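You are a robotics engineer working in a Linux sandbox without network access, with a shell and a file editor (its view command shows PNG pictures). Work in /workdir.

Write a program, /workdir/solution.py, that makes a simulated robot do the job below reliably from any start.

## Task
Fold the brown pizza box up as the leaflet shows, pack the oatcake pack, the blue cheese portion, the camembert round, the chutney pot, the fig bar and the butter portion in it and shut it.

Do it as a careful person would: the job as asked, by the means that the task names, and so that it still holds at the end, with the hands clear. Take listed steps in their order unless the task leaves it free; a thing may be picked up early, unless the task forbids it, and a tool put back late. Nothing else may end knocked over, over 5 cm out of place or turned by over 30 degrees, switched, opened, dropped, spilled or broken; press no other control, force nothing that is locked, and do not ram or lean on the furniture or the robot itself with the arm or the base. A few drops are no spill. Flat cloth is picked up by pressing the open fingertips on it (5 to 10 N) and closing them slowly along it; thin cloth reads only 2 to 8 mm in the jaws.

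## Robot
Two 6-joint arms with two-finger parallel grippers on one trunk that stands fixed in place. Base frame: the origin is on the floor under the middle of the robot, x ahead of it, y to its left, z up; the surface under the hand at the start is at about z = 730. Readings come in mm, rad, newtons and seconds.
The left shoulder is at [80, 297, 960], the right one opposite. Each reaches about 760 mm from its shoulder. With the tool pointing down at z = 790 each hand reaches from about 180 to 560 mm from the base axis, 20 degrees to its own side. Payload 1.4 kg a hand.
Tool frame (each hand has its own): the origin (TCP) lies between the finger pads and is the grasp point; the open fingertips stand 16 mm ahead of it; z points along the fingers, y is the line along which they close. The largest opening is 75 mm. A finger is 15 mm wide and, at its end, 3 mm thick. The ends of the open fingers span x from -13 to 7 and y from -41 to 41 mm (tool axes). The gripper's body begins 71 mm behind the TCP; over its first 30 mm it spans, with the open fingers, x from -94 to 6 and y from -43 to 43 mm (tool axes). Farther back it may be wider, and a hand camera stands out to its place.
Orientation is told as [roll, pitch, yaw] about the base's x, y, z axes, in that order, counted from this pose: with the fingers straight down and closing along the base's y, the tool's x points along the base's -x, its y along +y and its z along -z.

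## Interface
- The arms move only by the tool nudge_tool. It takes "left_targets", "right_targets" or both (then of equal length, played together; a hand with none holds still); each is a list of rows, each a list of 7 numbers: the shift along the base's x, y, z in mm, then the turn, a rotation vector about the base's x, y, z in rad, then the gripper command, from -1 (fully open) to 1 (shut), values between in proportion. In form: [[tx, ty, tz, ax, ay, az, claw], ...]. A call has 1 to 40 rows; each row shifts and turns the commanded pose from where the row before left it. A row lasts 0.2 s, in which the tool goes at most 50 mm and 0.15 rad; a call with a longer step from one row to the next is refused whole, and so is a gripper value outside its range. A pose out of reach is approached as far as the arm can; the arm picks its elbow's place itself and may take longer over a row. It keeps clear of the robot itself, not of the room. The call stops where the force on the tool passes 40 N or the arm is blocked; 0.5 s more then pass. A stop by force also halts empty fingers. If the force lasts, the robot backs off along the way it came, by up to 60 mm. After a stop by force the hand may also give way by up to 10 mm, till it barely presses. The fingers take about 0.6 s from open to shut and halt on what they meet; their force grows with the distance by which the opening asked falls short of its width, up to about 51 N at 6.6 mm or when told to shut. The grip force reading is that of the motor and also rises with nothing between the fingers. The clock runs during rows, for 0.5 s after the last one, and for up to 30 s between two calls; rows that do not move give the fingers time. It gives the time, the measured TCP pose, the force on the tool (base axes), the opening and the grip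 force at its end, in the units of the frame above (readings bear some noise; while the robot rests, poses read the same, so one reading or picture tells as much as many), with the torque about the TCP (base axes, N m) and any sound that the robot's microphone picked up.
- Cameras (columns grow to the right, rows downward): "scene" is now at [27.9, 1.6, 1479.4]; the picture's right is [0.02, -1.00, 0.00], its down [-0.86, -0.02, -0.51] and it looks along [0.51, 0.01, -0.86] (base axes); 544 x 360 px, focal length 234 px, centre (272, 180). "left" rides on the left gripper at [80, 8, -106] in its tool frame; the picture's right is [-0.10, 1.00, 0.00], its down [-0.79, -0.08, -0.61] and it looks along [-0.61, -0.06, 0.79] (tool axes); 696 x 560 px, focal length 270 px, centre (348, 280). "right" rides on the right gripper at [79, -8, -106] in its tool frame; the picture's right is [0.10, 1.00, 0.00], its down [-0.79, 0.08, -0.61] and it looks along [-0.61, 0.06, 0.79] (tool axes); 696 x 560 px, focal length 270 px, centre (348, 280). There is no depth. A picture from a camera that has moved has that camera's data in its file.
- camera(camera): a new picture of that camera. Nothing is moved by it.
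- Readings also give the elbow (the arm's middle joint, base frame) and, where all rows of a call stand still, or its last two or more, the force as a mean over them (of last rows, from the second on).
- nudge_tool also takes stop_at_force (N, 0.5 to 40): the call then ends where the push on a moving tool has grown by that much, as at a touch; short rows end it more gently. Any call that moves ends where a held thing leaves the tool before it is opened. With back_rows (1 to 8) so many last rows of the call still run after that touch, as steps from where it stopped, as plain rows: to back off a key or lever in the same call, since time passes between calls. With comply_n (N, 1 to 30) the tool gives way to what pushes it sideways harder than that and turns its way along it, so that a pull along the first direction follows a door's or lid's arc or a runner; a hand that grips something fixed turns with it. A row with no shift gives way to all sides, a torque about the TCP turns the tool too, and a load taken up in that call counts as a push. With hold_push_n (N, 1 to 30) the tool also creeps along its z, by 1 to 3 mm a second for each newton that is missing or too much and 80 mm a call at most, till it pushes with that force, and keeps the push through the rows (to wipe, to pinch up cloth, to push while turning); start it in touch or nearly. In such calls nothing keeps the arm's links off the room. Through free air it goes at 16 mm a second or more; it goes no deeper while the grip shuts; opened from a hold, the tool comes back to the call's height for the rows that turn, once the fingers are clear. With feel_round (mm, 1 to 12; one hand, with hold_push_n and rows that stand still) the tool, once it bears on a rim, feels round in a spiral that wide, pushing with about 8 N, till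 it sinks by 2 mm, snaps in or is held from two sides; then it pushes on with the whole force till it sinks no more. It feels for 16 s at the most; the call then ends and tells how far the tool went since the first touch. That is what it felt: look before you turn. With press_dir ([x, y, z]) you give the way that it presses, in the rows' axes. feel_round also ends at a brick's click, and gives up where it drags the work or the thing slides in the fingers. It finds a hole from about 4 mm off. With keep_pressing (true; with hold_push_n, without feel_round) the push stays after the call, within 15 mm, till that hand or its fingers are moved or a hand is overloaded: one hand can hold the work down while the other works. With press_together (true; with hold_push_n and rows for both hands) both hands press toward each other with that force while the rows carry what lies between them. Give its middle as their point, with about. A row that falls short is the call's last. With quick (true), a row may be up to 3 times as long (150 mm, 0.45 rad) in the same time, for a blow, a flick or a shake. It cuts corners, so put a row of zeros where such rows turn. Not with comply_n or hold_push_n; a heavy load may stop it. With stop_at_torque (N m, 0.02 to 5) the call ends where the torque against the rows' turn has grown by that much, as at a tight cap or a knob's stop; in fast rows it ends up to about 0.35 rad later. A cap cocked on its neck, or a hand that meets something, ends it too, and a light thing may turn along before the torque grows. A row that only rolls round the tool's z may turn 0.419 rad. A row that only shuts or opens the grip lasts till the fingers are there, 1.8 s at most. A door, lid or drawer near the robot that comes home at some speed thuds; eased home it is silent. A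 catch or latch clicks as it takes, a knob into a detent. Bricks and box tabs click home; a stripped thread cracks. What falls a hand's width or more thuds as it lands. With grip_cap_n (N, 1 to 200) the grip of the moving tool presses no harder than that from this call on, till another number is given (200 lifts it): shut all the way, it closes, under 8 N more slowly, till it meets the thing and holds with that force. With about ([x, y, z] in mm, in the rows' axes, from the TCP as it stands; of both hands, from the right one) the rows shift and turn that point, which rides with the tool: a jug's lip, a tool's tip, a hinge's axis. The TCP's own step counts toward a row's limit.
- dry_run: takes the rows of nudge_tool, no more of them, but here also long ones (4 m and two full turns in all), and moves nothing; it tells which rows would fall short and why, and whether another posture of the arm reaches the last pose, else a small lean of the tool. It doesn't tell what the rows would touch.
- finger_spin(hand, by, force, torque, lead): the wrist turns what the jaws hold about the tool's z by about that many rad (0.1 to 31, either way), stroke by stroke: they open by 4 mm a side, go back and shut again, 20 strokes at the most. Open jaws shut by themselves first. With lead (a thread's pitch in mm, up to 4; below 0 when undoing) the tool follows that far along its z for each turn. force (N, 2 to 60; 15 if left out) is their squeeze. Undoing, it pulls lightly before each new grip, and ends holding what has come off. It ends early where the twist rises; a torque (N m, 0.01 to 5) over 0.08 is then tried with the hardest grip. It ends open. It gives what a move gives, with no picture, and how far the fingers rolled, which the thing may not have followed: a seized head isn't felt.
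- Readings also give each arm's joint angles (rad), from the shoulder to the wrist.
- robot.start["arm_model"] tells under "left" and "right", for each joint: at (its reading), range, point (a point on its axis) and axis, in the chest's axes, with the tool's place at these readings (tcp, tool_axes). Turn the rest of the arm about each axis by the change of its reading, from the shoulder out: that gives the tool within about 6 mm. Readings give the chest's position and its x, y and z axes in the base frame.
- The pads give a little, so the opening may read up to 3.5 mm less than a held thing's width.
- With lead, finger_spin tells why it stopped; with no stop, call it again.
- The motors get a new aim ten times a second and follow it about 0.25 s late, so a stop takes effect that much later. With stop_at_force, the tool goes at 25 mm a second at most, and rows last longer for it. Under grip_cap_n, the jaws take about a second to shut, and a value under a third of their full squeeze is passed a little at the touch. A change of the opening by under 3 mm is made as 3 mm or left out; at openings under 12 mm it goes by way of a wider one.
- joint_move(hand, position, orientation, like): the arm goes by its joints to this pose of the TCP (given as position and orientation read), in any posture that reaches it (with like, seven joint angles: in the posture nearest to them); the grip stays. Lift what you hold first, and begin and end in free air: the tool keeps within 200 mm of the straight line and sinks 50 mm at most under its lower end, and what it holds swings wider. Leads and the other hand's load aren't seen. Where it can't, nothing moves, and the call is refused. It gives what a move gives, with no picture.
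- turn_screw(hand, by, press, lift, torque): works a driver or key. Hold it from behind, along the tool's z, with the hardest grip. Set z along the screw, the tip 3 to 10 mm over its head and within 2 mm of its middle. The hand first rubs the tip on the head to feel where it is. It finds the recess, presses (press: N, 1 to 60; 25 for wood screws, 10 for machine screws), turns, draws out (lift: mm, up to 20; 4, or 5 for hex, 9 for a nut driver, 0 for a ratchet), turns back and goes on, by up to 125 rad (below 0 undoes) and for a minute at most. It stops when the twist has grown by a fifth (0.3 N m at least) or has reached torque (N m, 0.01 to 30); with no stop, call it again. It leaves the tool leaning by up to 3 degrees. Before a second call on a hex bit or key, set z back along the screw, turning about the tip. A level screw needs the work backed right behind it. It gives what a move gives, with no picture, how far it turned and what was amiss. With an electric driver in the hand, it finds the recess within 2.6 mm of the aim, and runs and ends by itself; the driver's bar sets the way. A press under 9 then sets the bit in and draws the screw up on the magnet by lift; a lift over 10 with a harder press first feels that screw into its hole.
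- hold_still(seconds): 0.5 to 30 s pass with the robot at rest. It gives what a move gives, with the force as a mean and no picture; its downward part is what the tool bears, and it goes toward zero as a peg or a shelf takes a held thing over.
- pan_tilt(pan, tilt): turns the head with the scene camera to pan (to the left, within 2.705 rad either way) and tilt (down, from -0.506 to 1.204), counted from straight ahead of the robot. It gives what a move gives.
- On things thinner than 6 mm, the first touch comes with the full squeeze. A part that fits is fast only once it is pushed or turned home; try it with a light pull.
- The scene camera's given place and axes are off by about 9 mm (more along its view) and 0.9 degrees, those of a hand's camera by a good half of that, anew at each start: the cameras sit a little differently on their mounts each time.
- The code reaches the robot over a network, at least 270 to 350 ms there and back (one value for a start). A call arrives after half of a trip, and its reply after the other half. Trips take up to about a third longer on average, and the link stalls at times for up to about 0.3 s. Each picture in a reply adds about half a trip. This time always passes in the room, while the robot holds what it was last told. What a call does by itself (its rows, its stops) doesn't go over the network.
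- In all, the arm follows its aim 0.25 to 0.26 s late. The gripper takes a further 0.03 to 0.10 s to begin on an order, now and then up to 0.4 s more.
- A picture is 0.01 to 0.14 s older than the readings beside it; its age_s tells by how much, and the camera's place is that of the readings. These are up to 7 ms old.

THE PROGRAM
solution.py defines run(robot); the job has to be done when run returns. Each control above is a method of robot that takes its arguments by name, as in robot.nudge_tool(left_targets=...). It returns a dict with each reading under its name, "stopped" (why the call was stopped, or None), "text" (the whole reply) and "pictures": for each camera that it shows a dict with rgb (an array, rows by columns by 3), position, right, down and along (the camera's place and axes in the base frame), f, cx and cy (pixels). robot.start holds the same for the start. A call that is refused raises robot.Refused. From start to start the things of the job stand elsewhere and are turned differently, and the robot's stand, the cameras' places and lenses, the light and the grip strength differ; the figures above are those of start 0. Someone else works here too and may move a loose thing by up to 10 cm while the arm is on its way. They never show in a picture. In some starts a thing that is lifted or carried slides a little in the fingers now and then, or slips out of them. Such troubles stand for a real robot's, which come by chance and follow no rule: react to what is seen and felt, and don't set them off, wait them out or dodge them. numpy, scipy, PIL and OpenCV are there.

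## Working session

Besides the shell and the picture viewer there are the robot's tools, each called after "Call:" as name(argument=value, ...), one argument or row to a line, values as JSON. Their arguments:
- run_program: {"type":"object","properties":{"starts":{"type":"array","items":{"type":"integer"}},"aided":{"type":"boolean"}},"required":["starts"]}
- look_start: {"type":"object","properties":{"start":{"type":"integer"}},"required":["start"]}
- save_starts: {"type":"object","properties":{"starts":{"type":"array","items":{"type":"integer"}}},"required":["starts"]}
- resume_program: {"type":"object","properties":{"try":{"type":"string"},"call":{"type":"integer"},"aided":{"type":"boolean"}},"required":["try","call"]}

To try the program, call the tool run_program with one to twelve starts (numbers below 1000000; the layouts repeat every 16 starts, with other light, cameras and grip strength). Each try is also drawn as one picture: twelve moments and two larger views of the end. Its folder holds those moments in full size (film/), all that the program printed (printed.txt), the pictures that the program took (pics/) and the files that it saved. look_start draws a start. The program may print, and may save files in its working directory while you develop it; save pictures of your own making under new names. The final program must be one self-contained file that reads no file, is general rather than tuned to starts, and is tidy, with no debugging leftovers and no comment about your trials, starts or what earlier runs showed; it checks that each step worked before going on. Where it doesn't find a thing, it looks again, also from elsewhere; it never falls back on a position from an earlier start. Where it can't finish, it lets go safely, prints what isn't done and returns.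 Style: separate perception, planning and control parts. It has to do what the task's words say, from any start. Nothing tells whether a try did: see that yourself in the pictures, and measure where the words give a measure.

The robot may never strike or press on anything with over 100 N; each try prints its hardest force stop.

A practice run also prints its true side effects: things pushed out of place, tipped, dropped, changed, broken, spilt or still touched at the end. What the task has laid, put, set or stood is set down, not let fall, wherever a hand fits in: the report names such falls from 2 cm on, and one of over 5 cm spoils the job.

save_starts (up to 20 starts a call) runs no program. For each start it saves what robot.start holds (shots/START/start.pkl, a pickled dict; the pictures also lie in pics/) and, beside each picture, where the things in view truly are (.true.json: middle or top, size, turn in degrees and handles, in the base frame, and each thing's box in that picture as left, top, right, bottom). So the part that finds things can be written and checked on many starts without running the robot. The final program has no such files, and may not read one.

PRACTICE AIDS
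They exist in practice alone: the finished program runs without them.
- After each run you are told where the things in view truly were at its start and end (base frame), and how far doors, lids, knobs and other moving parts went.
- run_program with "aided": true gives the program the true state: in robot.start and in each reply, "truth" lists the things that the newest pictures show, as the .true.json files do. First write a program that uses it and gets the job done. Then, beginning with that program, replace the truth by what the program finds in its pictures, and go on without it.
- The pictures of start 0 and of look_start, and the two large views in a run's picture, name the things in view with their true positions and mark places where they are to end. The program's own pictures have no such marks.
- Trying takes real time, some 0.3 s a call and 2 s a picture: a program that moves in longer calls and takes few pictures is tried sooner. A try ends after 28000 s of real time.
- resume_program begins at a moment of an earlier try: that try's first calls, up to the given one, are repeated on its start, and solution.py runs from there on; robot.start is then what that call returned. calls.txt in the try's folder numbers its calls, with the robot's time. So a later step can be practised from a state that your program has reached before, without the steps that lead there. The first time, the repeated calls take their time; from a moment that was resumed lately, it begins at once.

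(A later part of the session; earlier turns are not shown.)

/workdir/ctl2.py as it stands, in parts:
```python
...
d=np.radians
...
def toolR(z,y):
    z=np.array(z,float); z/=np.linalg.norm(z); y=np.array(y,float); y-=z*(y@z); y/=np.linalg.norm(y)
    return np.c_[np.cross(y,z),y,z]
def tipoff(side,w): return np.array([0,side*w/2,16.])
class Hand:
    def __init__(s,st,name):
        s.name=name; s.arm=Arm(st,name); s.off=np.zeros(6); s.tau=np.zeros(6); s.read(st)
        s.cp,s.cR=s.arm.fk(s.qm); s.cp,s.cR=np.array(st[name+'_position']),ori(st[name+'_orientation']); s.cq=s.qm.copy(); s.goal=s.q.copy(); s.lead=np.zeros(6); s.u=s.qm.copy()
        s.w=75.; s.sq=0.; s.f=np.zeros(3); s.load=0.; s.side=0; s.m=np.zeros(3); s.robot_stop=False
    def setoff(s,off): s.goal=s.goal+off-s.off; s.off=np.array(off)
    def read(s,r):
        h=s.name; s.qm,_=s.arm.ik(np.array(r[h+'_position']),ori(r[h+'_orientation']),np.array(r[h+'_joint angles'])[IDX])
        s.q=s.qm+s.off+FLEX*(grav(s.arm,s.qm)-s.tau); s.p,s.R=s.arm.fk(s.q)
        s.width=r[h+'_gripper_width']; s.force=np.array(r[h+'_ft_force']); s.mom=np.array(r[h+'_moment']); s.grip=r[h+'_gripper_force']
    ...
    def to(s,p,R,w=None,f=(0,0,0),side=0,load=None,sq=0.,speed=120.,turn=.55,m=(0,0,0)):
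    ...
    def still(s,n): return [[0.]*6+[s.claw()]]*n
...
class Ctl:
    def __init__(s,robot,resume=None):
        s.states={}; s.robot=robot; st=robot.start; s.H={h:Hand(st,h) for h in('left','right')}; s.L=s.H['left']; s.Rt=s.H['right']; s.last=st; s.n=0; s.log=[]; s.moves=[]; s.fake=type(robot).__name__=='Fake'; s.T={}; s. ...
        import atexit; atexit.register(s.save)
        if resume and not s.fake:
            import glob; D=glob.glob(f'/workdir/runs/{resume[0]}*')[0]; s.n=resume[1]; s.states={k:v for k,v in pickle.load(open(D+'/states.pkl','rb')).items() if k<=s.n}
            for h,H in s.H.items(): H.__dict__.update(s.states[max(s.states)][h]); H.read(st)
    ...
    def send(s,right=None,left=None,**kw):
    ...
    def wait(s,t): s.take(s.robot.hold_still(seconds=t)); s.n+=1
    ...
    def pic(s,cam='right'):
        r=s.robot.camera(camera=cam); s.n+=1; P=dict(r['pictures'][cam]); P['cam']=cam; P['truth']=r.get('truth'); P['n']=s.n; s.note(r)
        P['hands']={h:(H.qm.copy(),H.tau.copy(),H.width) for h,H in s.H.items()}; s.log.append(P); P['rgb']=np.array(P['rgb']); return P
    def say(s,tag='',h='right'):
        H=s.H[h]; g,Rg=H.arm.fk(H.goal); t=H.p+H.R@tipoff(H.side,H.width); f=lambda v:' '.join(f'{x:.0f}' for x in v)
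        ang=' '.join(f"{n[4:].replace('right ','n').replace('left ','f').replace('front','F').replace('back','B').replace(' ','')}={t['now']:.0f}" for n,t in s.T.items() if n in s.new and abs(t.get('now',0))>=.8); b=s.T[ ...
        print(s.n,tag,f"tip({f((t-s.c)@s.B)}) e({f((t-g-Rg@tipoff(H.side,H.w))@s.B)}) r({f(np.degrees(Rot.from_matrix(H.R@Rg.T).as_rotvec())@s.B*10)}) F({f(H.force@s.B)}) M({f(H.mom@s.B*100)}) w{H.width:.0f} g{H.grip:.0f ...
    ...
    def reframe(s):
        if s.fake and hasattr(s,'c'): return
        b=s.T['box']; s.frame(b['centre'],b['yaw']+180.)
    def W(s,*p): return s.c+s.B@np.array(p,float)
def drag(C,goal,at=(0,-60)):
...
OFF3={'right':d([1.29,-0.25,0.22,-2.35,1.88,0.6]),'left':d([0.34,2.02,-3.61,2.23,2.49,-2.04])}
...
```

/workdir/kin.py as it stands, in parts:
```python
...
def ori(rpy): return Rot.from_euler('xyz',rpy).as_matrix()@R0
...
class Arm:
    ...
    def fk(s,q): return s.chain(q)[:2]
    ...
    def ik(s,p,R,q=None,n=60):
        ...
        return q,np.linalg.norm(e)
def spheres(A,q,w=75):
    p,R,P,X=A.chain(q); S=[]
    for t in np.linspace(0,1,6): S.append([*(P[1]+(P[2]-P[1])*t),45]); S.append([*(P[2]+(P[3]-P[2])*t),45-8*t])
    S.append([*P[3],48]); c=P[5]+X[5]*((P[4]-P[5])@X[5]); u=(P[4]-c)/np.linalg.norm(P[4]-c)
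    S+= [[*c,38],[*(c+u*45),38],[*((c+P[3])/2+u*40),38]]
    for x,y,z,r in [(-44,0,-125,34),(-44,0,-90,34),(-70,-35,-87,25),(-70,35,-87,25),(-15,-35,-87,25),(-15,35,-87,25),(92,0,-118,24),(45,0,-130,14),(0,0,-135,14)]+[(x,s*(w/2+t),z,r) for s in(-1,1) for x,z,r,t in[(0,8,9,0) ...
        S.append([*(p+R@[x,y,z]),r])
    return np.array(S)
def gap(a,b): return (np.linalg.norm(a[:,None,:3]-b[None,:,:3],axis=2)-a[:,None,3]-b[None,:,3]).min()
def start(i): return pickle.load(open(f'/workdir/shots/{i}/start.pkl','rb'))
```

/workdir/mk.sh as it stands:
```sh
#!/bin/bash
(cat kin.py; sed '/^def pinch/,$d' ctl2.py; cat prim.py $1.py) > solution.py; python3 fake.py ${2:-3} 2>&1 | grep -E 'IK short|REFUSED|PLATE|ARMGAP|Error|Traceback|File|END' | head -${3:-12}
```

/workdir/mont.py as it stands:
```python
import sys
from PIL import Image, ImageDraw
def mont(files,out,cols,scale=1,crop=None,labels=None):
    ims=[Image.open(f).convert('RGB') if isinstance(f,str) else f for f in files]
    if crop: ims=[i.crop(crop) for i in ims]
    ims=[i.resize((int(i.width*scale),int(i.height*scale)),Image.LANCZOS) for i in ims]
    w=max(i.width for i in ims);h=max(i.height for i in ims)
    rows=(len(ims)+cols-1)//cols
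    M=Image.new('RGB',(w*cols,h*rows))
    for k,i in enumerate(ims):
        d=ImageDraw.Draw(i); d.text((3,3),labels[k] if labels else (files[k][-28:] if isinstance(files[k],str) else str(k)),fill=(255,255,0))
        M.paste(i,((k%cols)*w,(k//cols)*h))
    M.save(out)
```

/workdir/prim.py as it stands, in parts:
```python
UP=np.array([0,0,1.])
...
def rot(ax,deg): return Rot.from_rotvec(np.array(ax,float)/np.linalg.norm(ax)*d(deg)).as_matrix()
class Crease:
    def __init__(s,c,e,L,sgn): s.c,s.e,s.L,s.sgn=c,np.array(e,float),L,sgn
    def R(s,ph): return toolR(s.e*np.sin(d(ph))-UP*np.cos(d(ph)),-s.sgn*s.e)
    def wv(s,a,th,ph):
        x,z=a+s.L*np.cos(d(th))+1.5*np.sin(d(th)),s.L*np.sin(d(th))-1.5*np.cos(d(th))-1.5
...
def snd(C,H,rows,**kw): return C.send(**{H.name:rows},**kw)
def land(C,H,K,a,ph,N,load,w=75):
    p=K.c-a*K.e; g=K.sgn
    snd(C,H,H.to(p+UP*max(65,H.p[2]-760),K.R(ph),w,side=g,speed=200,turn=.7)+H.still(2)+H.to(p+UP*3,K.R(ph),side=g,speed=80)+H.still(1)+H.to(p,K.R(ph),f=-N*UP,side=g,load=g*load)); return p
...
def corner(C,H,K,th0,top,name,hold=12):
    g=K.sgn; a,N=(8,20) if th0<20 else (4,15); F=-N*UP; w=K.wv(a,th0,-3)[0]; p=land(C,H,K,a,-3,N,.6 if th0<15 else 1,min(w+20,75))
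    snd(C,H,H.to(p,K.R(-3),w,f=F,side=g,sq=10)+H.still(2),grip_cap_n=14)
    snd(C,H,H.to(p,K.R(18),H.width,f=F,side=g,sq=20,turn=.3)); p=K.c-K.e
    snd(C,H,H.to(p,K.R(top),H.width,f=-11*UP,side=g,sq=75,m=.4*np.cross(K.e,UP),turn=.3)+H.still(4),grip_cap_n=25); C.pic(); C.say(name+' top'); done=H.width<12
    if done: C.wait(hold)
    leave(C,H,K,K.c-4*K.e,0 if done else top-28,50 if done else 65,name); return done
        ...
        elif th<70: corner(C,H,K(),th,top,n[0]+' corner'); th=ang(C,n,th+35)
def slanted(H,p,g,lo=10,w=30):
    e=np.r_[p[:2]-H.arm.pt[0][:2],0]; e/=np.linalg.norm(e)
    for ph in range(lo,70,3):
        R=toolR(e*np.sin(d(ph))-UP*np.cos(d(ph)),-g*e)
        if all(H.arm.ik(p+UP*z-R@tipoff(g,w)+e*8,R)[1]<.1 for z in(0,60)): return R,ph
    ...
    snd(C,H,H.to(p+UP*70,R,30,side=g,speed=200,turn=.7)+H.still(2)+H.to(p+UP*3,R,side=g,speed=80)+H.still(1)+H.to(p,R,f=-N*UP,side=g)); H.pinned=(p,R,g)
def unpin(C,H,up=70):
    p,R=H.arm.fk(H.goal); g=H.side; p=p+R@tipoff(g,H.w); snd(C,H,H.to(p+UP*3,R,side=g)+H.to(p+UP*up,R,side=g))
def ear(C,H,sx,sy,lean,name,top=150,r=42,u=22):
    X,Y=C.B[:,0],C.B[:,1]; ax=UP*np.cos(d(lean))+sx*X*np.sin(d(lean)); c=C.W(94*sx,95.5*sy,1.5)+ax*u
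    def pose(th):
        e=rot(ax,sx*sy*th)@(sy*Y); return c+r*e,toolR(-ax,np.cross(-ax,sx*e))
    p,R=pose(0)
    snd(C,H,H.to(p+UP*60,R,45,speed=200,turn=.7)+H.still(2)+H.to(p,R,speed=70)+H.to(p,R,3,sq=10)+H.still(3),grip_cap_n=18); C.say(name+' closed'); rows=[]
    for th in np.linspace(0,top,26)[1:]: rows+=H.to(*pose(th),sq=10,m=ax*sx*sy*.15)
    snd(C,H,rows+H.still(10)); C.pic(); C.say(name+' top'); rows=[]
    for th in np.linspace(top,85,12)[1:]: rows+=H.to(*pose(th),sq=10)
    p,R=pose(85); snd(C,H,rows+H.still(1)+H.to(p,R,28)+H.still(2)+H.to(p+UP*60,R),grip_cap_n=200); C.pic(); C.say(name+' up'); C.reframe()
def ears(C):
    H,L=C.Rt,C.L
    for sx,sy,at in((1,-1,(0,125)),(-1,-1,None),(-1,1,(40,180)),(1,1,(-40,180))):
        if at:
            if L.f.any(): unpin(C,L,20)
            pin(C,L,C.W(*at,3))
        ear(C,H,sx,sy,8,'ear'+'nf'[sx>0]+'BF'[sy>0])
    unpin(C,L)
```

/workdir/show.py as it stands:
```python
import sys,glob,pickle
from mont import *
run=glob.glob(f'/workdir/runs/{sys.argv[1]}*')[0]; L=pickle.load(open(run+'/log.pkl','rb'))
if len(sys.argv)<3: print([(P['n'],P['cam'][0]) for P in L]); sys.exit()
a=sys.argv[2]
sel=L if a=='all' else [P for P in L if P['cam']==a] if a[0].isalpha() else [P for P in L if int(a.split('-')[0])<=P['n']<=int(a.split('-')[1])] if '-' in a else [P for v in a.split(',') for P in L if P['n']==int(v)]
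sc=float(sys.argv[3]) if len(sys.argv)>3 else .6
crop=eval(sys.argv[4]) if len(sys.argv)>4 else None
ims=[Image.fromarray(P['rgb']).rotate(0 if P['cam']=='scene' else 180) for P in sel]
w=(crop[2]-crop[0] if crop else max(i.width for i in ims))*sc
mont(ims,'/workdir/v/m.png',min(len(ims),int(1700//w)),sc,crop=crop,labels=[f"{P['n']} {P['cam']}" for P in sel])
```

```bash
cd /workdir && cat > g1.py <<'E'
exec(open('kin.py').read()); exec(open('ctl2.py').read().split('def pinch')[0]); exec(open('prim.py').read())
st=start(3); R_,L_=Hand(st,'right'),Hand(st,'left')
for c in([412,-200,730],[412,-280,730],[450,-170,730]):
  c=np.array(c,float); X,Y=np.eye(3)[:2]; SS=[]
  for sx,sy in((-1,1),(1,1),(1,-1),(-1,-1)):
    for lean in(8,4,0,-4):
        ax=UP*np.cos(d(lean))+sx*X*np.sin(d(lean)); o=c+[94*sx,95.5*sy,1.5]+ax*22; S=[]; ok=True; q=None
        for th,z in((0,50),(0,0),(45,0),(90,0),(90,50),(120,0),(150,0)):
            e=rot(ax,sx*sy*th)@(sy*Y); q,er=R_.arm.ik(o+42*e+UP*z,toolR(-ax,np.cross(-ax,sx*e)),q); ok&=er<.1; S.append(spheres(R_.arm,q,30))
        if ok: break
    SS.append(np.vstack(S))
  out=[]
  for at in((-40,190),(0,190),(40,190),(75,190)):
    for g in(1,-1):
      for az in(-60,-80,-100,-115):
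        for ph in(40,50):
            e=np.array([np.cos(d(az)),np.sin(d(az)),0]); R=toolR(e*np.sin(d(ph))-UP*np.cos(d(ph)),-g*e); p=c+[*at,3]; q,er=L_.arm.ik(p-R@tipoff(g,30),R)
            if er<.1: s=spheres(L_.arm,q,30); out.append(([round(gap(S,s)) for S in SS],at,g,az,ph))
  print(c); [print(o) for o in sorted(out,key=lambda o:-min(o[0]))[:4]]; print(max(out))
E
python3 g1.py
```

```text
[ 412. -200.  730.]
([19, 16, 163, 164], (0, 190), 1, -80, 50)
([2, 10, 158, 149], (-40, 190), 1, -100, 50)
([0, 1, 151, 161], (0, 190), 1, -80, 40)
([30, 0, 155, 162], (0, 190), 1, -100, 50)
([65, -13, 160, 197], (75, 190), 1, -100, 50)
[ 412. -280.  730.]
([19, 16, 163, 164], (0, 190), 1, -80, 50)
([2, 10, 158, 149], (-40, 190), 1, -100, 50)
([0, 1, 151, 161], (0, 190), 1, -80, 40)
([30, -1, 155, 162], (0, 190), 1, -100, 50)
([65, -13, 160, 197], (75, 190), 1, -100, 50)
[ 450. -170.  730.]
([2, 2, 158, 149], (-40, 190), 1, -100, 50)
([-4, 11, 172, 150], (-40, 190), 1, -80, 50)
([19, -4, 163, 164], (0, 190), 1, -80, 50)
([11, -7, 161, 184], (40, 190), 1, -80, 50)
([51, -9, 155, 181], (40, 190), 1, -100, 50)
```

```bash
cd /workdir && python3 - <<'E'
s=open('prim.py').read()
a=s.index('def slanted'); b=s.index('def unpin')
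s=s[:a]+'''def can(H,p,R,g=0,w=0): return H.arm.ik(p-R@tipoff(g,w),R)[1]<.1
def pin(C,H,p,az,ph,g=1,N=14,w=50):
    e=rot(UP,az)@C.B[:,0]
    for ph in range(ph,70,3):
        R=toolR(e*np.sin(d(ph))-UP*np.cos(d(ph)),-g*e)
        if can(H,p+e*8,R,g,w) and can(H,p+UP*50,R,g,w): break
    snd(C,H,H.to(p+UP*50,R,w,side=g,speed=200,turn=.7)+H.still(2)+H.to(p+UP*3,R,side=g,speed=80)+H.still(1)+H.to(p,R,f=-N*UP,side=g))
'''+s[b:]
s=s.replace("    g=K.sgn; a,N=(8,20)","    while not can(H,K.c+4*K.e,K.R(top+2),K.sgn,45): top-=2\n    print('top',top); g=K.sgn; a,N=(8,20)")
s=s.replace("""    X,Y=C.B[:,0],C.B[:,1]; ax=UP*np.cos(d(lean))+sx*X*np.sin(d(lean)); c=C.W(94*sx,95.5*sy,1.5)+ax*u
    def pose(th):
        e=rot(ax,sx*sy*th)@(sy*Y); return c+r*e,toolR(-ax,np.cross(-ax,sx*e))
""","""    X,Y=C.B[:,0],C.B[:,1]
    def pose(th):
        e=rot(ax,sx*sy*th)@(sy*Y); return c+r*e,toolR(-ax,np.cross(-ax,sx*e))
    for lean in range(lean,-10,-2):
        ax=UP*np.cos(d(lean))+sx*X*np.sin(d(lean)); c=C.W(94*sx,95.5*sy,1.5)+ax*u
        if all(can(H,pose(t)[0]+UP*z,pose(t)[1]) for t,z in((0,50),(45,10),(85,50))): break
    print('lean',lean)
""").replace("H.to(p+UP*60,R,45","H.to(p+UP*45,R,45").replace("H.to(p+UP*60,R),grip","H.to(p+UP*45,R),grip")
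a=s.index('def ears')
s=s[:a]+'''def ears(C):
    H,L=C.Rt,C.L
    for sx,at,az,order in((-1,(70,185),-100,(1,-1)),(1,(-70,185),-60,(-1,1))):
        if sx<0: snd(C,H,H.to(C.W(-20,-60,110),ori(d([0,0,0])),speed=200))
        pin(C,L,C.W(*at,3),az,48)
        for sy in order: ear(C,H,sx,sy,8,'ear'+'nf'[sx>0]+'BF'[sy>0])
        unpin(C,L,40)
'''
open('prim.py','w').write(s)
E
./mk.sh e27 3
```

```text
END 83 189.99999999999994
```

Call:
run_program(
  starts=[3],
  aided=true,
)

```text
start 3: the program crashed; ended at 82 s after 34 calls; force stops 0; side effects: graze right side is still touched; picture: runs/033_start3/film.png
truly, at the start (base frame, mm): brown pizza box middle [419.0, -136.0, 731.0], turned -179.0 degrees; oatcake pack middle [337.0, 185.0, 743.0], turned -85.0 degrees; brown pizza box inside top [419.0, -138.0, 733.0], turned -179.0 degrees; blue cheese portion middle [343.0, 109.0, 742.0], turned -85.0 degrees; camembert round middle [422.0, 192.0, 743.0], turned -85.0 degrees; chutney pot middle [428.0, 117.0, 743.0], turned -85.0 degrees; fig bar middle [506.0, 200.0, 742.0], turned -85.0 degrees; butter portion middle [513.0, 124.0, 742.0], turned -85.0 degrees; brown pizza box right front ear middle [297.0, -14.0, 731.0], turned to -0.0 degrees (shut 90.0, open 0.0); brown pizza box right side middle [300.0, -139.0, 731.0], turned to 0.0 degrees (shut 90.0, open 0.0); brown pizza box front wall middle [415.0, -12.0, 731.0], turned to -0.0 degrees (shut 90.0, open 0.0); brown pizza box wall top middle [415.0, 15.0, 731.0], turned to -0.0 degrees (shut 90.0, open 0.0); brown pizza box inner wall middle [414.0, 43.0, 731.0], turned to 0.0 degrees (shut 90.0, open 0.0); brown pizza box right back ear middle [303.0, -262.0, 731.0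], turned to 0.0 degrees (shut 90.0, open 0.0); steel tray middle [425.0, 154.0, 736.0], turned -85.0 degrees; brown pizza box left front ear middle [534.0, -8.0, 731.0], turned to -0.0 degrees (shut 90.0, open 0.0)
truly, at the end (base frame, mm): brown pizza box middle [379.0, -195.0, 732.0], turned -178.0 degrees; oatcake pack middle [337.0, 185.0, 743.0], turned -85.0 degrees; brown pizza box inside top [379.0, -197.0, 733.0], turned -178.0 degrees; blue cheese portion middle [343.0, 109.0, 742.0], turned -85.0 degrees; camembert round middle [422.0, 192.0, 743.0], turned -85.0 degrees; chutney pot middle [428.0, 117.0, 743.0], turned -85.0 degrees; fig bar middle [506.0, 200.0, 742.0], turned -85.0 degrees; butter portion middle [513.0, 124.0, 742.0], turned -85.0 degrees; brown pizza box right side middle [262.0, -199.0, 740.0], turned to 19.9 degrees (shut 90.0, open 0.0); brown pizza box right back ear middle [266.0, -322.0, 740.0], turned to 0.2 degrees (shut 90.0, open 0.0); brown pizza box right front ear middle [258.0, -74.0, 740.0], turned to 0.0 degrees (shut 90.0, open 0.0); brown pizza box back wall middle [383.0, -319.0, 732.0], turned to 0.1 degrees (shut 90.0, open 0.0); brown pizza box front wall middle [375.0, -72.0, 732.0], turned to 0.9 degrees (shut 90.0, open 0.0); brown pizza box wall top middle [374.0, -44.0, 732.0], turned to -0.0 degrees (shut 90.0, open 0.0); brown pizza box inner wall middle [373.0, -16.0, 733.0], turned to -0.0 degrees (shut 90.0, open 0.0); brown pizza box right lid wing middle [279.0, -444.0, 732.0], turned to 1.1 degrees (shut 90.0, open 0.0)
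truly, parts that move: brown pizza box right front ear turns from 90 (shut) to 0 (open) degrees: -0 at the start, -0 to -0 on the way, 0 at the end; brown pizza box right side turns from 90 (shut) to 0 (open) degrees: 0 at the start, 0 to 75 on the way, 19.9 at the end; brown pizza box front wall turns from 90 (shut) to 0 (open) degrees: -0 at the start, -0 to 0.9 on the way, 0.9 at the end; brown pizza box wall top turns from 90 (shut) to 0 (open) degrees: -0 at the start, -0 to -0 on the way, -0 at the end; brown pizza box inner wall turns from 90 (shut) to 0 (open) degrees: 0 at the start, 0 to 0 on the way, -0 at the end; brown pizza box right back ear turns from 90 (shut) to 0 (open) degrees: 0 at the start, 0 to 0.2 on the way, 0.2 at the end; brown pizza box left front ear turns from 90 (shut) to 0 (open) degrees: -0 at the start, -0 to -0 on the way, -0 at the end; brown pizza box back wall turns from 90 (shut) to 0 (open) degrees: -0 at the start, -0 to 0.3 on the way, 0.1 at the end
 w65 g0 | nside=23 Fwall=1 nlidwing=1 [379 -195 2 t0]
top 50
EXTRA 34 right hand out of reach, approached as far as the arm can row 11 (row 11: the arm would meet the robot's body; short by 4.0 mm and 0.017 rad)
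Traceback (most recent call last):
  File "solution.py", line 217, in run
    side(C,H,-1,'right side',50)
    ~~~~^^^^^^^^^^^^^^^^^^^^^^^^
  File "solution.py", line 182, in side
    elif th<70: corner(C,H,K(),th,top,n[0]+' corner'); th=ang(C,n,th+35)
                ~~~~~~^^^^^^^^^^^^^^^^^^^^^^^^^^^^^^^
  File "solution.py", line 172, in corner
    print('top',top); g=K.sgn; a,N=(8,20) if th0<20 else (4,15); F=-N*UP; w=K.wv(a,th0,-3)[0]; p=land(C,H,K,a,-3,N,.6 if th0<15 else 1,min(w+20,75))
                                                                                                 ~~~~^^^^^^^^^^^^^^^^^^^^^^^^^^^^^^^^^^^^^^^^^^^^^^^
  File "solution.py", line 158, in land
    snd(C,H,H.to(p+UP*max(65,H.p[2]-760),K.R(ph),w,side=g,speed=200,turn=.7)+H.still(2)+H.to(p+UP*3,K.R(ph),side=g,speed=80)+H.still(1)+H.to(p,K.R(ph),f=-N*UP,side=g,load=g*load)); return p
    ~~~^^^^^^^^^^^^^^^^^^^^^^^^^^^^^^^^^^^^^^^^^^^^^^^^^^^^^^^^^^^^^^^^^^^^^^^^^^^^^^^^^^^^^^^^^^^^^^^^^^^^^^^^^^^^^^^^^^^^^^^^^^^^^^^^^^^^^^^^^^^^^^^^^^^^^^^^^^^^^^^^^^^^^^^^^^^^
  File "solution.py", line 155, in snd
    def snd(C,H,rows,**kw): return C.send(**{H.name:rows},**kw)
                                   ~~~~~~^^^^^^^^^^^^^^^^^^^^^^
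  File "solution.py", line 104, in send
    r=s.robot.nudge_tool(**{h+'_targets':v[k:k+40] for h,v in rows.items()},**kw); s.n+=1; s.take(r)
                                                                                           ~~~~~~^^^
  File "solution.py", line 121, in take
    if k not in ('stopped','text','time_s','chest position','chest axes','head pan, tilt','truth','pictures') and not k.startswith(('left_','right_')) and 'joints allow' not in k and not k.startswith('stop'): print('EXTRA',s.n,k,str(v)[:150]); assert 'out of reach' not in k
                                                                                                                                                                                                                                                           ^^^^^^^^^^^^^^^^^^^^^^^
AssertionError
```

```bash
cd /workdir && head -12 runs/033_start3/printed.txt | cut -c1-200 && python3 show.py 033 all 0.62 "(50,40,696,460)"
```

```text
6 dragged tip(2 -104 62) e(4 1 -1) r(-1 -7 -2) F(-0 -1 -3) M(-5 -5 2) w75 g0 |  [412 -200 0 t0]
12 r lift rolled tip(-86 -2 2) e(-10 -2 -1) r(-9 10 3) F(-8 1 22) M(-6 -81 10) w53 g12 | nside=27 [412 -200 0 t0]
15 r lift up tip(-76 0 67) e(0 0 -1) r(4 1 1) F(3 1 -1) M(9 0 8) w75 g0 | nside=8 [413 -200 0 t0]
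top 48
20 r corner top tip(-101 1 5) e(-8 1 2) r(12 -9 4) F(-2 1 9) M(-9 2 3) w12 g0 | nside=14 [411 -198 0 t0]
24 r corner up tip(-87 1 70) e(3 1 2) r(6 -10 -1) F(1 -1 -3) M(6 0 5) w51 g0 | nside=16 [376 -197 2 t0]
top 50
STOP stopped in row 12 (right hand): the arm was blocked (hand on something outside); the commanded pose is now the measured one
29 r corner top tip(-103 -3 25) e(-10 -3 22) r(-9 22 8) F(4 1 15) M(2 -38 20) w21 g15 | nside=75 [371 -195 2 t0]
33 r corner up tip(-91 1 68) e(-1 1 -0) r(3 0 -2) F(4 2 -2) M(5 9 3) w65 g0 | nside=23 Fwall=1 nlidwing=1 [379 -195 2 t0]
top 50
EXTRA 34 right hand out of reach, approached as far as the arm can row 11 (row 11: the arm would meet the robot's body; short by 4.0 mm and 0.017 rad)
```

View /workdir/v/m.png

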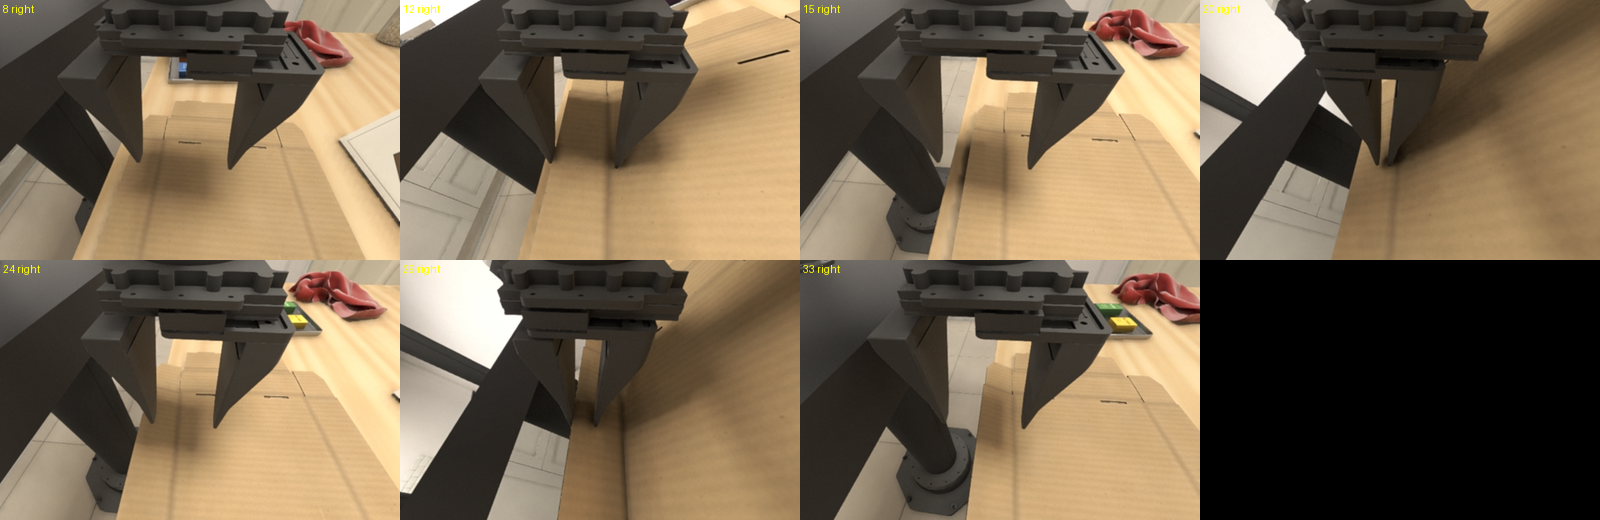

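```bash
cd /workdir
cp prim.py prim_old.py; python3 - <<'E'
s=open('prim.py').read()
a=s.index('def land'); b=s.index('def can')
s=s[:a]+s[b:]
s=s.replace("def ear(C","""def brace(H,f):
    p,R=H.arm.fk(H.goal); return H.to(p+R@tipoff(H.side,H.w),R,f=f,side=H.side)
def side(C,sx,name,Y=60,Hf=14,N=20,top=50):
    H,L=C.Rt,C.L; K=Crease(C.W(94*sx,Y,1.5),sx*C.B[:,0],49,sx); e=K.e; g=-K.sgn; edge=K.c+49.2*e-1.5*UP
    for ph in range(-12,6):
        if can(H,edge+16*e+UP*30,K.R(ph),g,75): break
    while not can(H,K.c+4*e+UP*12,K.R(top+2)): top-=2
    print('ph',ph,'top',top); R=K.R(ph)
    C.send(H.to(edge+8*e+UP*40,R,75,side=g,speed=200,turn=.7)+H.still(2)); pin(C,L,C.W(-70*sx,Y+15,3),-65 if sx>0 else -95,32,N=N)
    C.send(H.to(edge+8*e+UP*2,R,side=g,speed=70)+H.to(edge+6*e,R,f=-4*UP,side=g)+H.to(edge,R,f=-4*UP-3*e,side=g,speed=20)); C.say(name+' touch')
    C.send(H.to(edge,R,f=-3*UP-Hf*e,side=g)+H.still(1),brace(L,-N*UP+.5*Hf*e)); C.pic(); C.say(name+' press')
    C.send(H.to(edge+UP*8-e,R,f=UP-Hf*e,side=g,speed=15)); C.pic(); C.say(name+' z8')
    C.send(H.to(edge+UP*20-5*e,R,f=UP-Hf*e,side=g,speed=20)); C.pic(); C.say(name+' z20')
    C.send(H.to(K.c+UP*16+22*e,K.R(ph/2),55,f=-Hf*.8*e,side=g,speed=30)); C.pic(); C.say(name+' x22')
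    C.send(H.to(K.c+UP*14+1.5*e,K.R(0),20,f=-Hf*.7*e,side=g,speed=30)); C.pic(); C.say(name+' x0'); C.say('pin','left')
    def pose(t,u=12): return K.c+u*(UP*np.cos(d(t))-e*np.sin(d(t))),K.R(t)
    ax=np.cross(e,UP)
    C.send(H.to(*pose(0),3,sq=20,f=-5*UP,m=.4*ax)+H.still(2),brace(L,-N*UP),grip_cap_n=45); C.say(name+' clamp'); p,R=L.arm.fk(L.goal); unpin(C,L,30)
    C.send(left=L.to(p+[-60,160,90],R,speed=200)); rows=[]
    for t in np.linspace(0,top,10)[1:]: rows+=H.to(*pose(t),sq=20,f=-7*UP,m=.7*ax)
    C.send(rows+H.still(3)); C.pic(); C.say(name+' top'); C.wait(10); rows=[]
    for t in np.linspace(top,-3,10)[1:]: rows+=H.to(*pose(t),sq=20,f=-4*UP)
    p,R=pose(-3); C.send(rows+H.to(p,R,40)+H.still(1)+H.to(p+UP*65,R),grip_cap_n=200); C.pic(); C.say(name+' up'); C.reframe()
def ear(C""")
open('prim.py','w').write(s)
E
cat > e27.py <<'E'
def run(robot):
    C=Ctl(robot); H=C.Rt; H.setoff(OFF3['right']); C.L.setoff(OFF3['left']); C.reframe(); W=C.W
    drag(C,np.array([412,-185.]),at=(0,-70))
    side(C,-1,'near')
    C.send(H.to(W(60,-20,110),ori(d([0,0,0])),speed=200))
    side(C,1,'far')
    ears(C)
E
./mk.sh e27 3
```

```text
ARMGAP 19 3
ARMGAP 30 -3
ARMGAP 32 6
ARMGAP 34 1
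ARMGAP 36 2
ARMGAP 38 4
END 72 164.99999999999994
```

```bash
cd /workdir && cat > g1.py <<'E'
exec(open('kin.py').read()); exec(open('ctl2.py').read().split('def pinch')[0]); exec(open('prim.py').read())
st=start(3); R_,L_=Hand(st,'right'),Hand(st,'left'); X,Y=np.eye(3)[:2]
for c in([412,-185,730],[412,-280,730],[450,-170,730]):
  c=np.array(c,float)
  for sx in(-1,1):
   for lean in(0,20):
    K=Crease(c+[94*sx,60,1.5],sx*X,49,sx); S=[]; q=None; E=[]
    for x,z,ph,w in((60,30,-8,75),(49,0,-8,75),(22,16,-4,55),(1.5,14,0,20)):
        R=K.R(ph)@rot([0,1,0],0); R=rot(X,lean)@R; q,er=R_.arm.ik(K.c+x*K.e+z*UP-R@tipoff(-sx,w),R,q); S.append(spheres(R_.arm,q,w)); E.append(round(er))
    S=np.vstack(S); out=[]
    for at in(60,80):
      for g in(1,-1):
        for az in(-40,-60,-80,-100,-120):
          for ph in(25,32,40):
            e=rot(UP,az)@X; R=toolR(e*np.sin(d(ph))-UP*np.cos(d(ph)),-g*e); p=c+[-at*sx,85,3]; q,er=L_.arm.ik(p-R@tipoff(g,50),R)
            if er<.1: out.append((round(gap(S,spheres(L_.arm,q,50))),at,g,az,ph))
    print(c[:2],sx,lean,E,[max([o for o in out if o[4]==ph],default=0) for ph in(25,32,40)])
E
python3 g1.py
```

```text
[ 412. -185.] -1 0 [0, 0, 0, 0] [(13, 80, 1, -40, 25), (-4, 80, 1, -40, 32), (-20, 80, 1, -80, 40)]
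[ 412. -185.] -1 20 [0, 0, 0, 0] [(3, 80, -1, -60, 25), (8, 80, -1, -60, 32), (8, 80, -1, -60, 40)]
[ 412. -185.] 1 0 [13, 5, 240, 237] [(-25, 80, 1, -40, 25), (-18, 80, 1, -40, 32), (-11, 80, -1, -80, 40)]
[ 412. -185.] 1 20 [0, 0, 0, 0] [(55, 60, -1, -40, 25), (74, 80, -1, -40, 32), (86, 80, -1, -40, 40)]
[ 412. -280.] -1 0 [0, 0, 0, 0] [0, (-11, 80, -1, -80, 32), (6, 80, -1, -80, 40)]
[ 412. -280.] -1 20 [0, 0, 0, 0] [0, (14, 80, -1, -80, 32), (10, 80, -1, -80, 40)]
[ 412. -280.] 1 0 [0, 0, 0, 0] [(27, 80, 1, -40, 25), (39, 80, 1, -40, 32), (54, 80, -1, -60, 40)]
[ 412. -280.] 1 20 [0, 0, 0, 0] [(43, 80, -1, -60, 25), (61, 80, -1, -60, 32), (81, 80, -1, -60, 40)]
[ 450. -170.] -1 0 [0, 0, 0, 0] [(13, 80, 1, -40, 25), (-4, 80, 1, -40, 32), (-20, 80, 1, -80, 40)]
[ 450. -170.] -1 20 [0, 0, 0, 0] [(2, 80, -1, -60, 25), (8, 80, -1, -60, 32), (8, 80, -1, -60, 40)]
[ 450. -170.] 1 0 [35, 31, 10, 0] [(20, 80, 1, -40, 25), (39, 80, -1, -60, 32), (54, 80, -1, -60, 40)]
[ 450. -170.] 1 20 [22, 15, 266, 265] [(18, 80, 1, -40, 25), (23, 80, 1, -40, 32), (27, 80, 1, -40, 40)]
```

```bash
cd /workdir && python3 - <<'E'
s=open('kin.py').read()
s=s.replace("def spheres","""    def solve(s,p,R):
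        best=None
        for j6 in(0,-1.4,1.4):
            q,e=s.ik(p,R,[np.arctan2(*(p-s.pt[0])[1::-1]),.8,1.4,.8,1.57,j6])
            if e<.1: return q,e
            if best is None or e<best[1]: best=q,e
        return best
def spheres""")
open('kin.py','w').write(s)
s=open('prim.py').read().replace("H.arm.ik(p-R@tipoff(g,w),R)[1]","H.arm.solve(p-R@tipoff(g,w),R)[1]"); open('prim.py','w').write(s)
s=open('g1.py').read().replace("q,er=R_.arm.ik(K.c+x*K.e+z*UP-R@tipoff(-sx,w),R,q)","q,er=R_.arm.solve(K.c+x*K.e+z*UP-R@tipoff(-sx,w),R)").replace("L_.arm.ik(","L_.arm.solve(").replace("[94*sx,60,1.5]","[94*sx,35,1.5]").replace("(0,20)","(10,20,30)").replace("in(60,80)","in(40,70)").replace("-at*sx,85","-at*sx,95")
open('g1.py','w').write(s)
E
python3 -c "
from kin import *
A=Arm(start(3),'right'); print(A.rng,A.at)"; python3 g1.py
```

```text
[[-2.58309  3.01942]
 [-1.53589  2.05949]
 [ 0.03491  3.05433]
 [-1.53589  1.53589]
 [ 0.03491  3.10669]
 [-2.05949  2.05949]] [0.64368 0.44331 1.43204 1.26292 1.57359 0.62727]
[ 412. -185.] -1 10 [0, 0, 0, 0] [(-1, 70, -1, -60, 25), (25, 40, 1, -100, 32), (43, 40, 1, -100, 40)]
[ 412. -185.] -1 20 [0, 0, 0, 0] [(15, 70, -1, -60, 25), (46, 40, 1, -100, 32), (64, 40, 1, -100, 40)]
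[ 412. -185.] -1 30 [0, 0, 0, 0] [(20, 40, 1, -80, 25), (68, 40, 1, -100, 32), (74, 40, 1, -100, 40)]
[ 412. -185.] 1 10 [0, 0, 0, 0] [(53, 70, -1, -60, 25), (71, 70, -1, -40, 32), (86, 70, -1, -60, 40)]
[ 412. -185.] 1 20 [0, 0, 0, 0] [(73, 70, -1, -40, 25), (87, 70, -1, -60, 32), (90, 70, -1, -60, 40)]
[ 412. -185.] 1 30 [0, 0, 0, 0] [(84, 70, -1, -60, 25), (90, 70, -1, -60, 32), (93, 70, -1, -60, 40)]
[ 412. -280.] -1 10 [0, 0, 0, 0] [(-22, 40, -1, -80, 25), (3, 70, -1, -60, 32), (12, 40, 1, -80, 40)]
[ 412. -280.] -1 20 [0, 0, 0, 0] [(-9, 40, -1, -60, 25), (10, 70, -1, -60, 32), (33, 40, 1, -80, 40)]
[ 412. -280.] -1 30 [0, 0, 0, 0] [(-9, 40, -1, -80, 25), (19, 70, -1, -80, 32), (53, 40, 1, -80, 40)]
[ 412. -280.] 1 10 [0, 0, 0, 0] [(47, 70, -1, -60, 25), (68, 70, -1, -60, 32), (86, 70, -1, -60, 40)]
[ 412. -280.] 1 20 [0, 0, 0, 0] [(60, 70, -1, -60, 25), (79, 70, -1, -60, 32), (90, 70, -1, -60, 40)]
[ 412. -280.] 1 30 [0, 0, 0, 0] [(68, 70, -1, -60, 25), (86, 70, -1, -60, 32), (93, 70, -1, -60, 40)]
[ 450. -170.] -1 10 [0, 0, 0, 0] [(-3, 70, -1, -60, 25), (4, 70, -1, -60, 32), (13, 70, 1, -80, 40)]
[ 450. -170.] -1 20 [0, 0, 0, 0] [(15, 70, -1, -60, 25), (14, 40, 1, -80, 32), (34, 70, 1, -80, 40)]
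[ 450. -170.] -1 30 [0, 0, 0, 0] [(18, 70, -1, -60, 25), (36, 40, 1, -80, 32), (55, 70, 1, -80, 40)]
[ 450. -170.] 1 10 [22, 17, 0, 0] [(39, 70, -1, -60, 25), (62, 70, -1, -60, 32), (82, 70, -1, -60, 40)]
[ 450. -170.] 1 20 [14, 8, 0, 0] [(71, 70, -1, -60, 25), (86, 70, -1, -60, 32), (88, 70, -1, -60, 40)]
[ 450. -170.] 1 30 [9, 0, 0, 0] [(82, 70, -1, -60, 25), (90, 70, -1, -60, 32), (93, 70, -1, -60, 40)]
```

```bash
cd /workdir && python3 - <<'E'
s=open('prim.py').read()
s=s.replace("def __init__(s,c,e,L,sgn): s.c,s.e,s.L,s.sgn=c,np.array(e,float),L,sgn","def __init__(s,c,e,L,sgn,lean=0): s.c,s.e,s.L,s.sgn,s.lean=c,np.array(e,float),L,sgn,lean")
s=s.replace("-s.sgn*s.e)\n","-s.sgn*s.e)@rot([0,1,0],-s.lean)\n",1)
s=s.replace("def side(C,sx,name,Y=60","def side(C,sx,name,Y=35").replace("49,sx); e=K.e; g=-K.sgn; edge=K.c+49.2*e-1.5*UP","49,sx,20); e=K.e; g=-K.sgn; edge=K.c+49.2*e+.9*UP")
s=s.replace("pin(C,L,C.W(-70*sx,Y+15,3),-65 if sx>0 else -95,32,N=N)","pin(C,L,C.W(-50*sx,Y+(35 if sx>0 else 55),3),-60 if sx>0 else -95,30 if sx>0 else 36,N=N,g=-sx)")
s=s.replace("K.c+UP*16+22*e","K.c+UP*19+22*e").replace("K.c+UP*14+1.5*e","K.c+UP*16+1.5*e").replace("def pose(t,u=12)","def pose(t,u=14)")
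open('prim.py','w').write(s)
exec(open('kin.py').read()); exec(open('ctl2.py').read().split('def pinch')[0]); exec(s)
print(Crease(0,[1,0,0],49,1,20).R(0)*10)
E
./mk.sh e27 3
```

```text
[[  0.  -10.    0. ]
 [ -9.4   0.    3.4]
 [ -3.4   0.   -9.4]]
END 72 171.19999999999993
```

Call:
run_program(
  starts=[3],
  aided=true,
)

```text
start 3: the program crashed; ended at 186 s after 64 calls; force stops 0; side effects: graze inner is still touched; picture: runs/034_start3/film.png
truly, at the start (base frame, mm): brown pizza box middle [419.0, -136.0, 731.0], turned -179.0 degrees; oatcake pack middle [337.0, 185.0, 743.0], turned -85.0 degrees; brown pizza box inside top [419.0, -138.0, 733.0], turned -179.0 degrees; blue cheese portion middle [343.0, 109.0, 742.0], turned -85.0 degrees; camembert round middle [422.0, 192.0, 743.0], turned -85.0 degrees; chutney pot middle [428.0, 117.0, 743.0], turned -85.0 degrees; fig bar middle [506.0, 200.0, 742.0], turned -85.0 degrees; butter portion middle [513.0, 124.0, 742.0], turned -85.0 degrees; brown pizza box right front ear middle [297.0, -14.0, 731.0], turned to -0.0 degrees (shut 90.0, open 0.0); brown pizza box right side middle [300.0, -139.0, 731.0], turned to 0.0 degrees (shut 90.0, open 0.0); brown pizza box front wall middle [415.0, -12.0, 731.0], turned to -0.0 degrees (shut 90.0, open 0.0); brown pizza box wall top middle [415.0, 15.0, 731.0], turned to -0.0 degrees (shut 90.0, open 0.0); brown pizza box inner wall middle [414.0, 43.0, 731.0], turned to 0.0 degrees (shut 90.0, open 0.0); brown pizza box right back ear middle [303.0, -262.0, 731.0], turned to 0.0 degrees (shut 90.0, open 0.0); steel tray middle [425.0, 154.0, 736.0], turned -85.0 degrees; brown pizza box left front ear middle [534.0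, -8.0, 731.0], turned to -0.0 degrees (shut 90.0, open 0.0)
truly, at the end (base frame, mm): brown pizza box middle [403.0, -188.0, 732.0], turned -175.0 degrees; oatcake pack middle [337.0, 185.0, 743.0], turned -85.0 degrees; brown pizza box inside top [403.0, -190.0, 733.0], turned -175.0 degrees; blue cheese portion middle [343.0, 109.0, 742.0], turned -85.0 degrees; camembert round middle [422.0, 192.0, 743.0], turned -85.0 degrees; chutney pot middle [428.0, 117.0, 743.0], turned -85.0 degrees; fig bar middle [506.0, 200.0, 742.0], turned -85.0 degrees; butter portion middle [513.0, 124.0, 742.0], turned -85.0 degrees; brown pizza box inner wall middle [387.0, -10.0, 731.0], turned to 0.0 degrees (shut 90.0, open 0.0); brown pizza box wall top middle [389.0, -37.0, 732.0], turned to -0.0 degrees (shut 90.0, open 0.0); brown pizza box front wall middle [392.0, -65.0, 732.0], turned to -0.0 degrees (shut 90.0, open 0.0); brown pizza box right front ear middle [274.0, -74.0, 732.0], turned to 0.1 degrees (shut 90.0, open 0.0); brown pizza box right back ear middle [296.0, -322.0, 732.0], turned to 0.1 degrees (shut 90.0, open 0.0); brown pizza box back wall middle [414.0, -312.0, 732.0], turned to -0.0 degrees (shut 90.0, open 0.0); brown pizza box right side middle [284.0, -199.0, 732.0], turned to 0.3 degrees (shut 90.0, open 0.0); brown pizza box right lid wing middle [316.0, -443.0, 732.0], turned to 0.1 degrees (shut 90.0, open 0.0)
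truly, parts that move: brown pizza box right front ear turns from 90 (shut) to 0 (open) degrees: -0 at the start, -0 to 0.1 on the way, 0.1 at the end; brown pizza box right side turns from 90 (shut) to 0 (open) degrees: 0 at the start, 0 to 0.3 on the way, 0.3 at the end; brown pizza box front wall turns from 90 (shut) to 0 (open) degrees: -0 at the start, -1.9 to -0 on the way, -0 at the end; brown pizza box wall top turns from 90 (shut) to 0 (open) degrees: -0 at the start, -1.9 to -0 on the way, -0 at the end; brown pizza box inner wall turns from 90 (shut) to 0 (open) degrees: 0 at the start, -1.9 to 0.1 on the way, 0 at the end; brown pizza box right back ear turns from 90 (shut) to 0 (open) degrees: 0 at the start, 0 to 0.1 on the way, 0.1 at the end; brown pizza box left front ear turns from 90 (shut) to 0 (open) degrees: -0 at the start, -0 to 0.1 on the way, 0.1 at the end; brown pizza box back wall turns from 90 (shut) to 0 (open) degrees: -0 at the start, -0.5 to 0.3 on the way, -0 at the end
188 1 t0]
lean 8
53 earnF closed tip(-99 136 21) e(-2 -2 -2) r(-3 -1 4) F(-1 -1 2) M(0 4 -7) w0 g31 |  [412 -188 1 t0]
55 earnF top tip(-77 58 25) e(-1 -1 -1) r(4 1 -9) F(3 2 -2) M(-10 1 6) w0 g31 |  [412 -188 1 t0]
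57 earnF up tip(-51 101 75) e(5 2 1) r(4 -10 2) F(-0 -1 -2) M(1 -2 0) w28 g0 |  [412 -188 1 t0]
lean 8
58 earnB closed tip(-100 -138 20) e(-3 -0 -3) r(4 5 -6) F(-0 1 1) M(-3 6 1) w0 g0 |  [412 -188 1 t0]
60 earnB top tip(-77 -61 25) e(-1 -2 -1) r(-4 3 7) F(5 0 -2) M(2 8 -6) w0 g0 |  [412 -188 1 t0]
62 earnB up tip(-48 -101 77) e(7 -2 3) r(1 -16 -4) F(0 0 -2) M(-7 -6 7) w28 g0 |  [412 -188 1 t0]
EXTRA 64 left hand out of reach, approached as far as the arm can row 13 (row 13: the arm would meet the robot's body; short by 17.0 mm and 0.07 rad)
Traceback (most recent call last):
  File "solution.py", line 222, in run
    ears(C)
    ~~~~^^^
  File "solution.py", line 213, in ears
    pin(C,L,C.W(*at,3),az,48)
    ~~~^^^^^^^^^^^^^^^^^^^^^^
  File "solution.py", line 169, in pin
    snd(C,H,H.to(p+UP*50,R,w,side=g,speed=200,turn=.7)+H.still(2)+H.to(p+UP*3,R,side=g,speed=80)+H.still(1)+H.to(p,R,f=-N*UP,side=g))
    ~~~^^^^^^^^^^^^^^^^^^^^^^^^^^^^^^^^^^^^^^^^^^^^^^^^^^^^^^^^^^^^^^^^^^^^^^^^^^^^^^^^^^^^^^^^^^^^^^^^^^^^^^^^^^^^^^^^^^^^^^^^^^^^^^
  File "solution.py", line 162, in snd
    def snd(C,H,rows,**kw): return C.send(**{H.name:rows},**kw)
                                   ~~~~~~^^^^^^^^^^^^^^^^^^^^^^
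  File "solution.py", line 111, in send
    r=s.robot.nudge_tool(**{h+'_targets':v[k:k+40] for h,v in rows.items()},**kw); s.n+=1; s.take(r)
                                                                                           ~~~~~~^^^
  File "solution.py", line 128, in take
    if k not in ('stopped','text','time_s','chest position','chest axes','head pan, tilt','truth','pictures') and not k.startswith(('left_','right_')) and 'joints allow' not in k and not k.startswith('stop'): print('EXTRA',s.n,k,str(v)[:150]); assert 'out of reach' not in k
                                                                                                                                                                                                                                                           ^^^^^^^^^^^^^^^^^^^^^^^
AssertionError
```

```bash
cd /workdir && head -28 runs/034_start3/printed.txt | cut -c1-170 | grep -v "x22\|clamp\|top\|up" && python3 show.py 034 12,14,16,33,35,37 0.9 "(150,100,696,420)"
```

```text
6 dragged tip(-0 -98 62) e(3 1 -1) r(-0 -4 -2) F(1 1 -3) M(-7 -7 5) w75 g0 |  [412 -183 1 t0]
9 near touch tip(-162 28 0) e(-19 -7 -2) r(-13 33 -5) F(-11 -2 13) M(-6 44 1) w75 g0 |  [412 -184 1 t0]
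11 near press tip(-15 62 61) e(-0 0 -0) r(0 0 0) F(-1 1 1) M(-3 1 0) w75 g0 |  [412 -184 1 t0]
14 near z8 tip(-25 62 65) e(117 27 55) r(49 -248 -27) F(-4 -2 1) M(-7 10 -3) w75 g0 |  [411 -184 1 t0]
16 near z20 tip(-21 60 76) e(117 25 54) r(47 -251 -28) F(-0 -0 -4) M(5 -8 -8) w75 g0 |  [411 -184 1 t0]
20 near x0 tip(-7 51 46) e(89 16 29) r(28 -186 -3) F(-6 -1 1) M(-3 -7 -7) w20 g0 |  [411 -184 1 t0]
20 pin tip(47 94 -1) e(0 -0 1) r(-0 0 -1) F(-3 3 2) M(-1 -3 1) w51 g0 |  [411 -184 1 t0]
32 far touch tip(131 32 2) e(-13 -3 -0) r(-15 21 -8) F(11 0 2) M(1 -31 -4) w73 g1 |  [418 -186 0 t0]
34 far press tip(77 32 2) e(-66 -3 -1) r(-31 136 -25) F(4 -2 7) M(-10 -55 4) w73 g2 |  [418 -186 0 t0]
36 far z8 tip(46 33 6) e(-96 -2 -4) r(-37 202 -29) F(3 -0 -3) M(-2 -10 9) w72 g0 |  [418 -186 0 t0]
38 far z20 tip(42 33 14) e(-97 -2 -9) r(-37 206 -28) F(10 1 -2) M(-7 -15 10) w72 g0 |  [418 -186 0 t0]
42 far x0 tip(7 28 8) e(-88 -7 -10) r(-37 186 -20) F(8 1 -3) M(4 3 2) w20 g0 |  [418 -186 0 t0]
42 pin tip(-58 68 -3) e(-2 -1 -6) r(4 2 -1) F(-9 2 27) M(41 44 6) w50 g0 |  [418 -186 0 t0]
lean 8
53 earnF closed tip(-99 136 21) e(-2 -2 -2) r(-3 -1 4) F(-1 -1 2) M(0 4 -7) w0 g31 |  [412 -188 1 t0]
```

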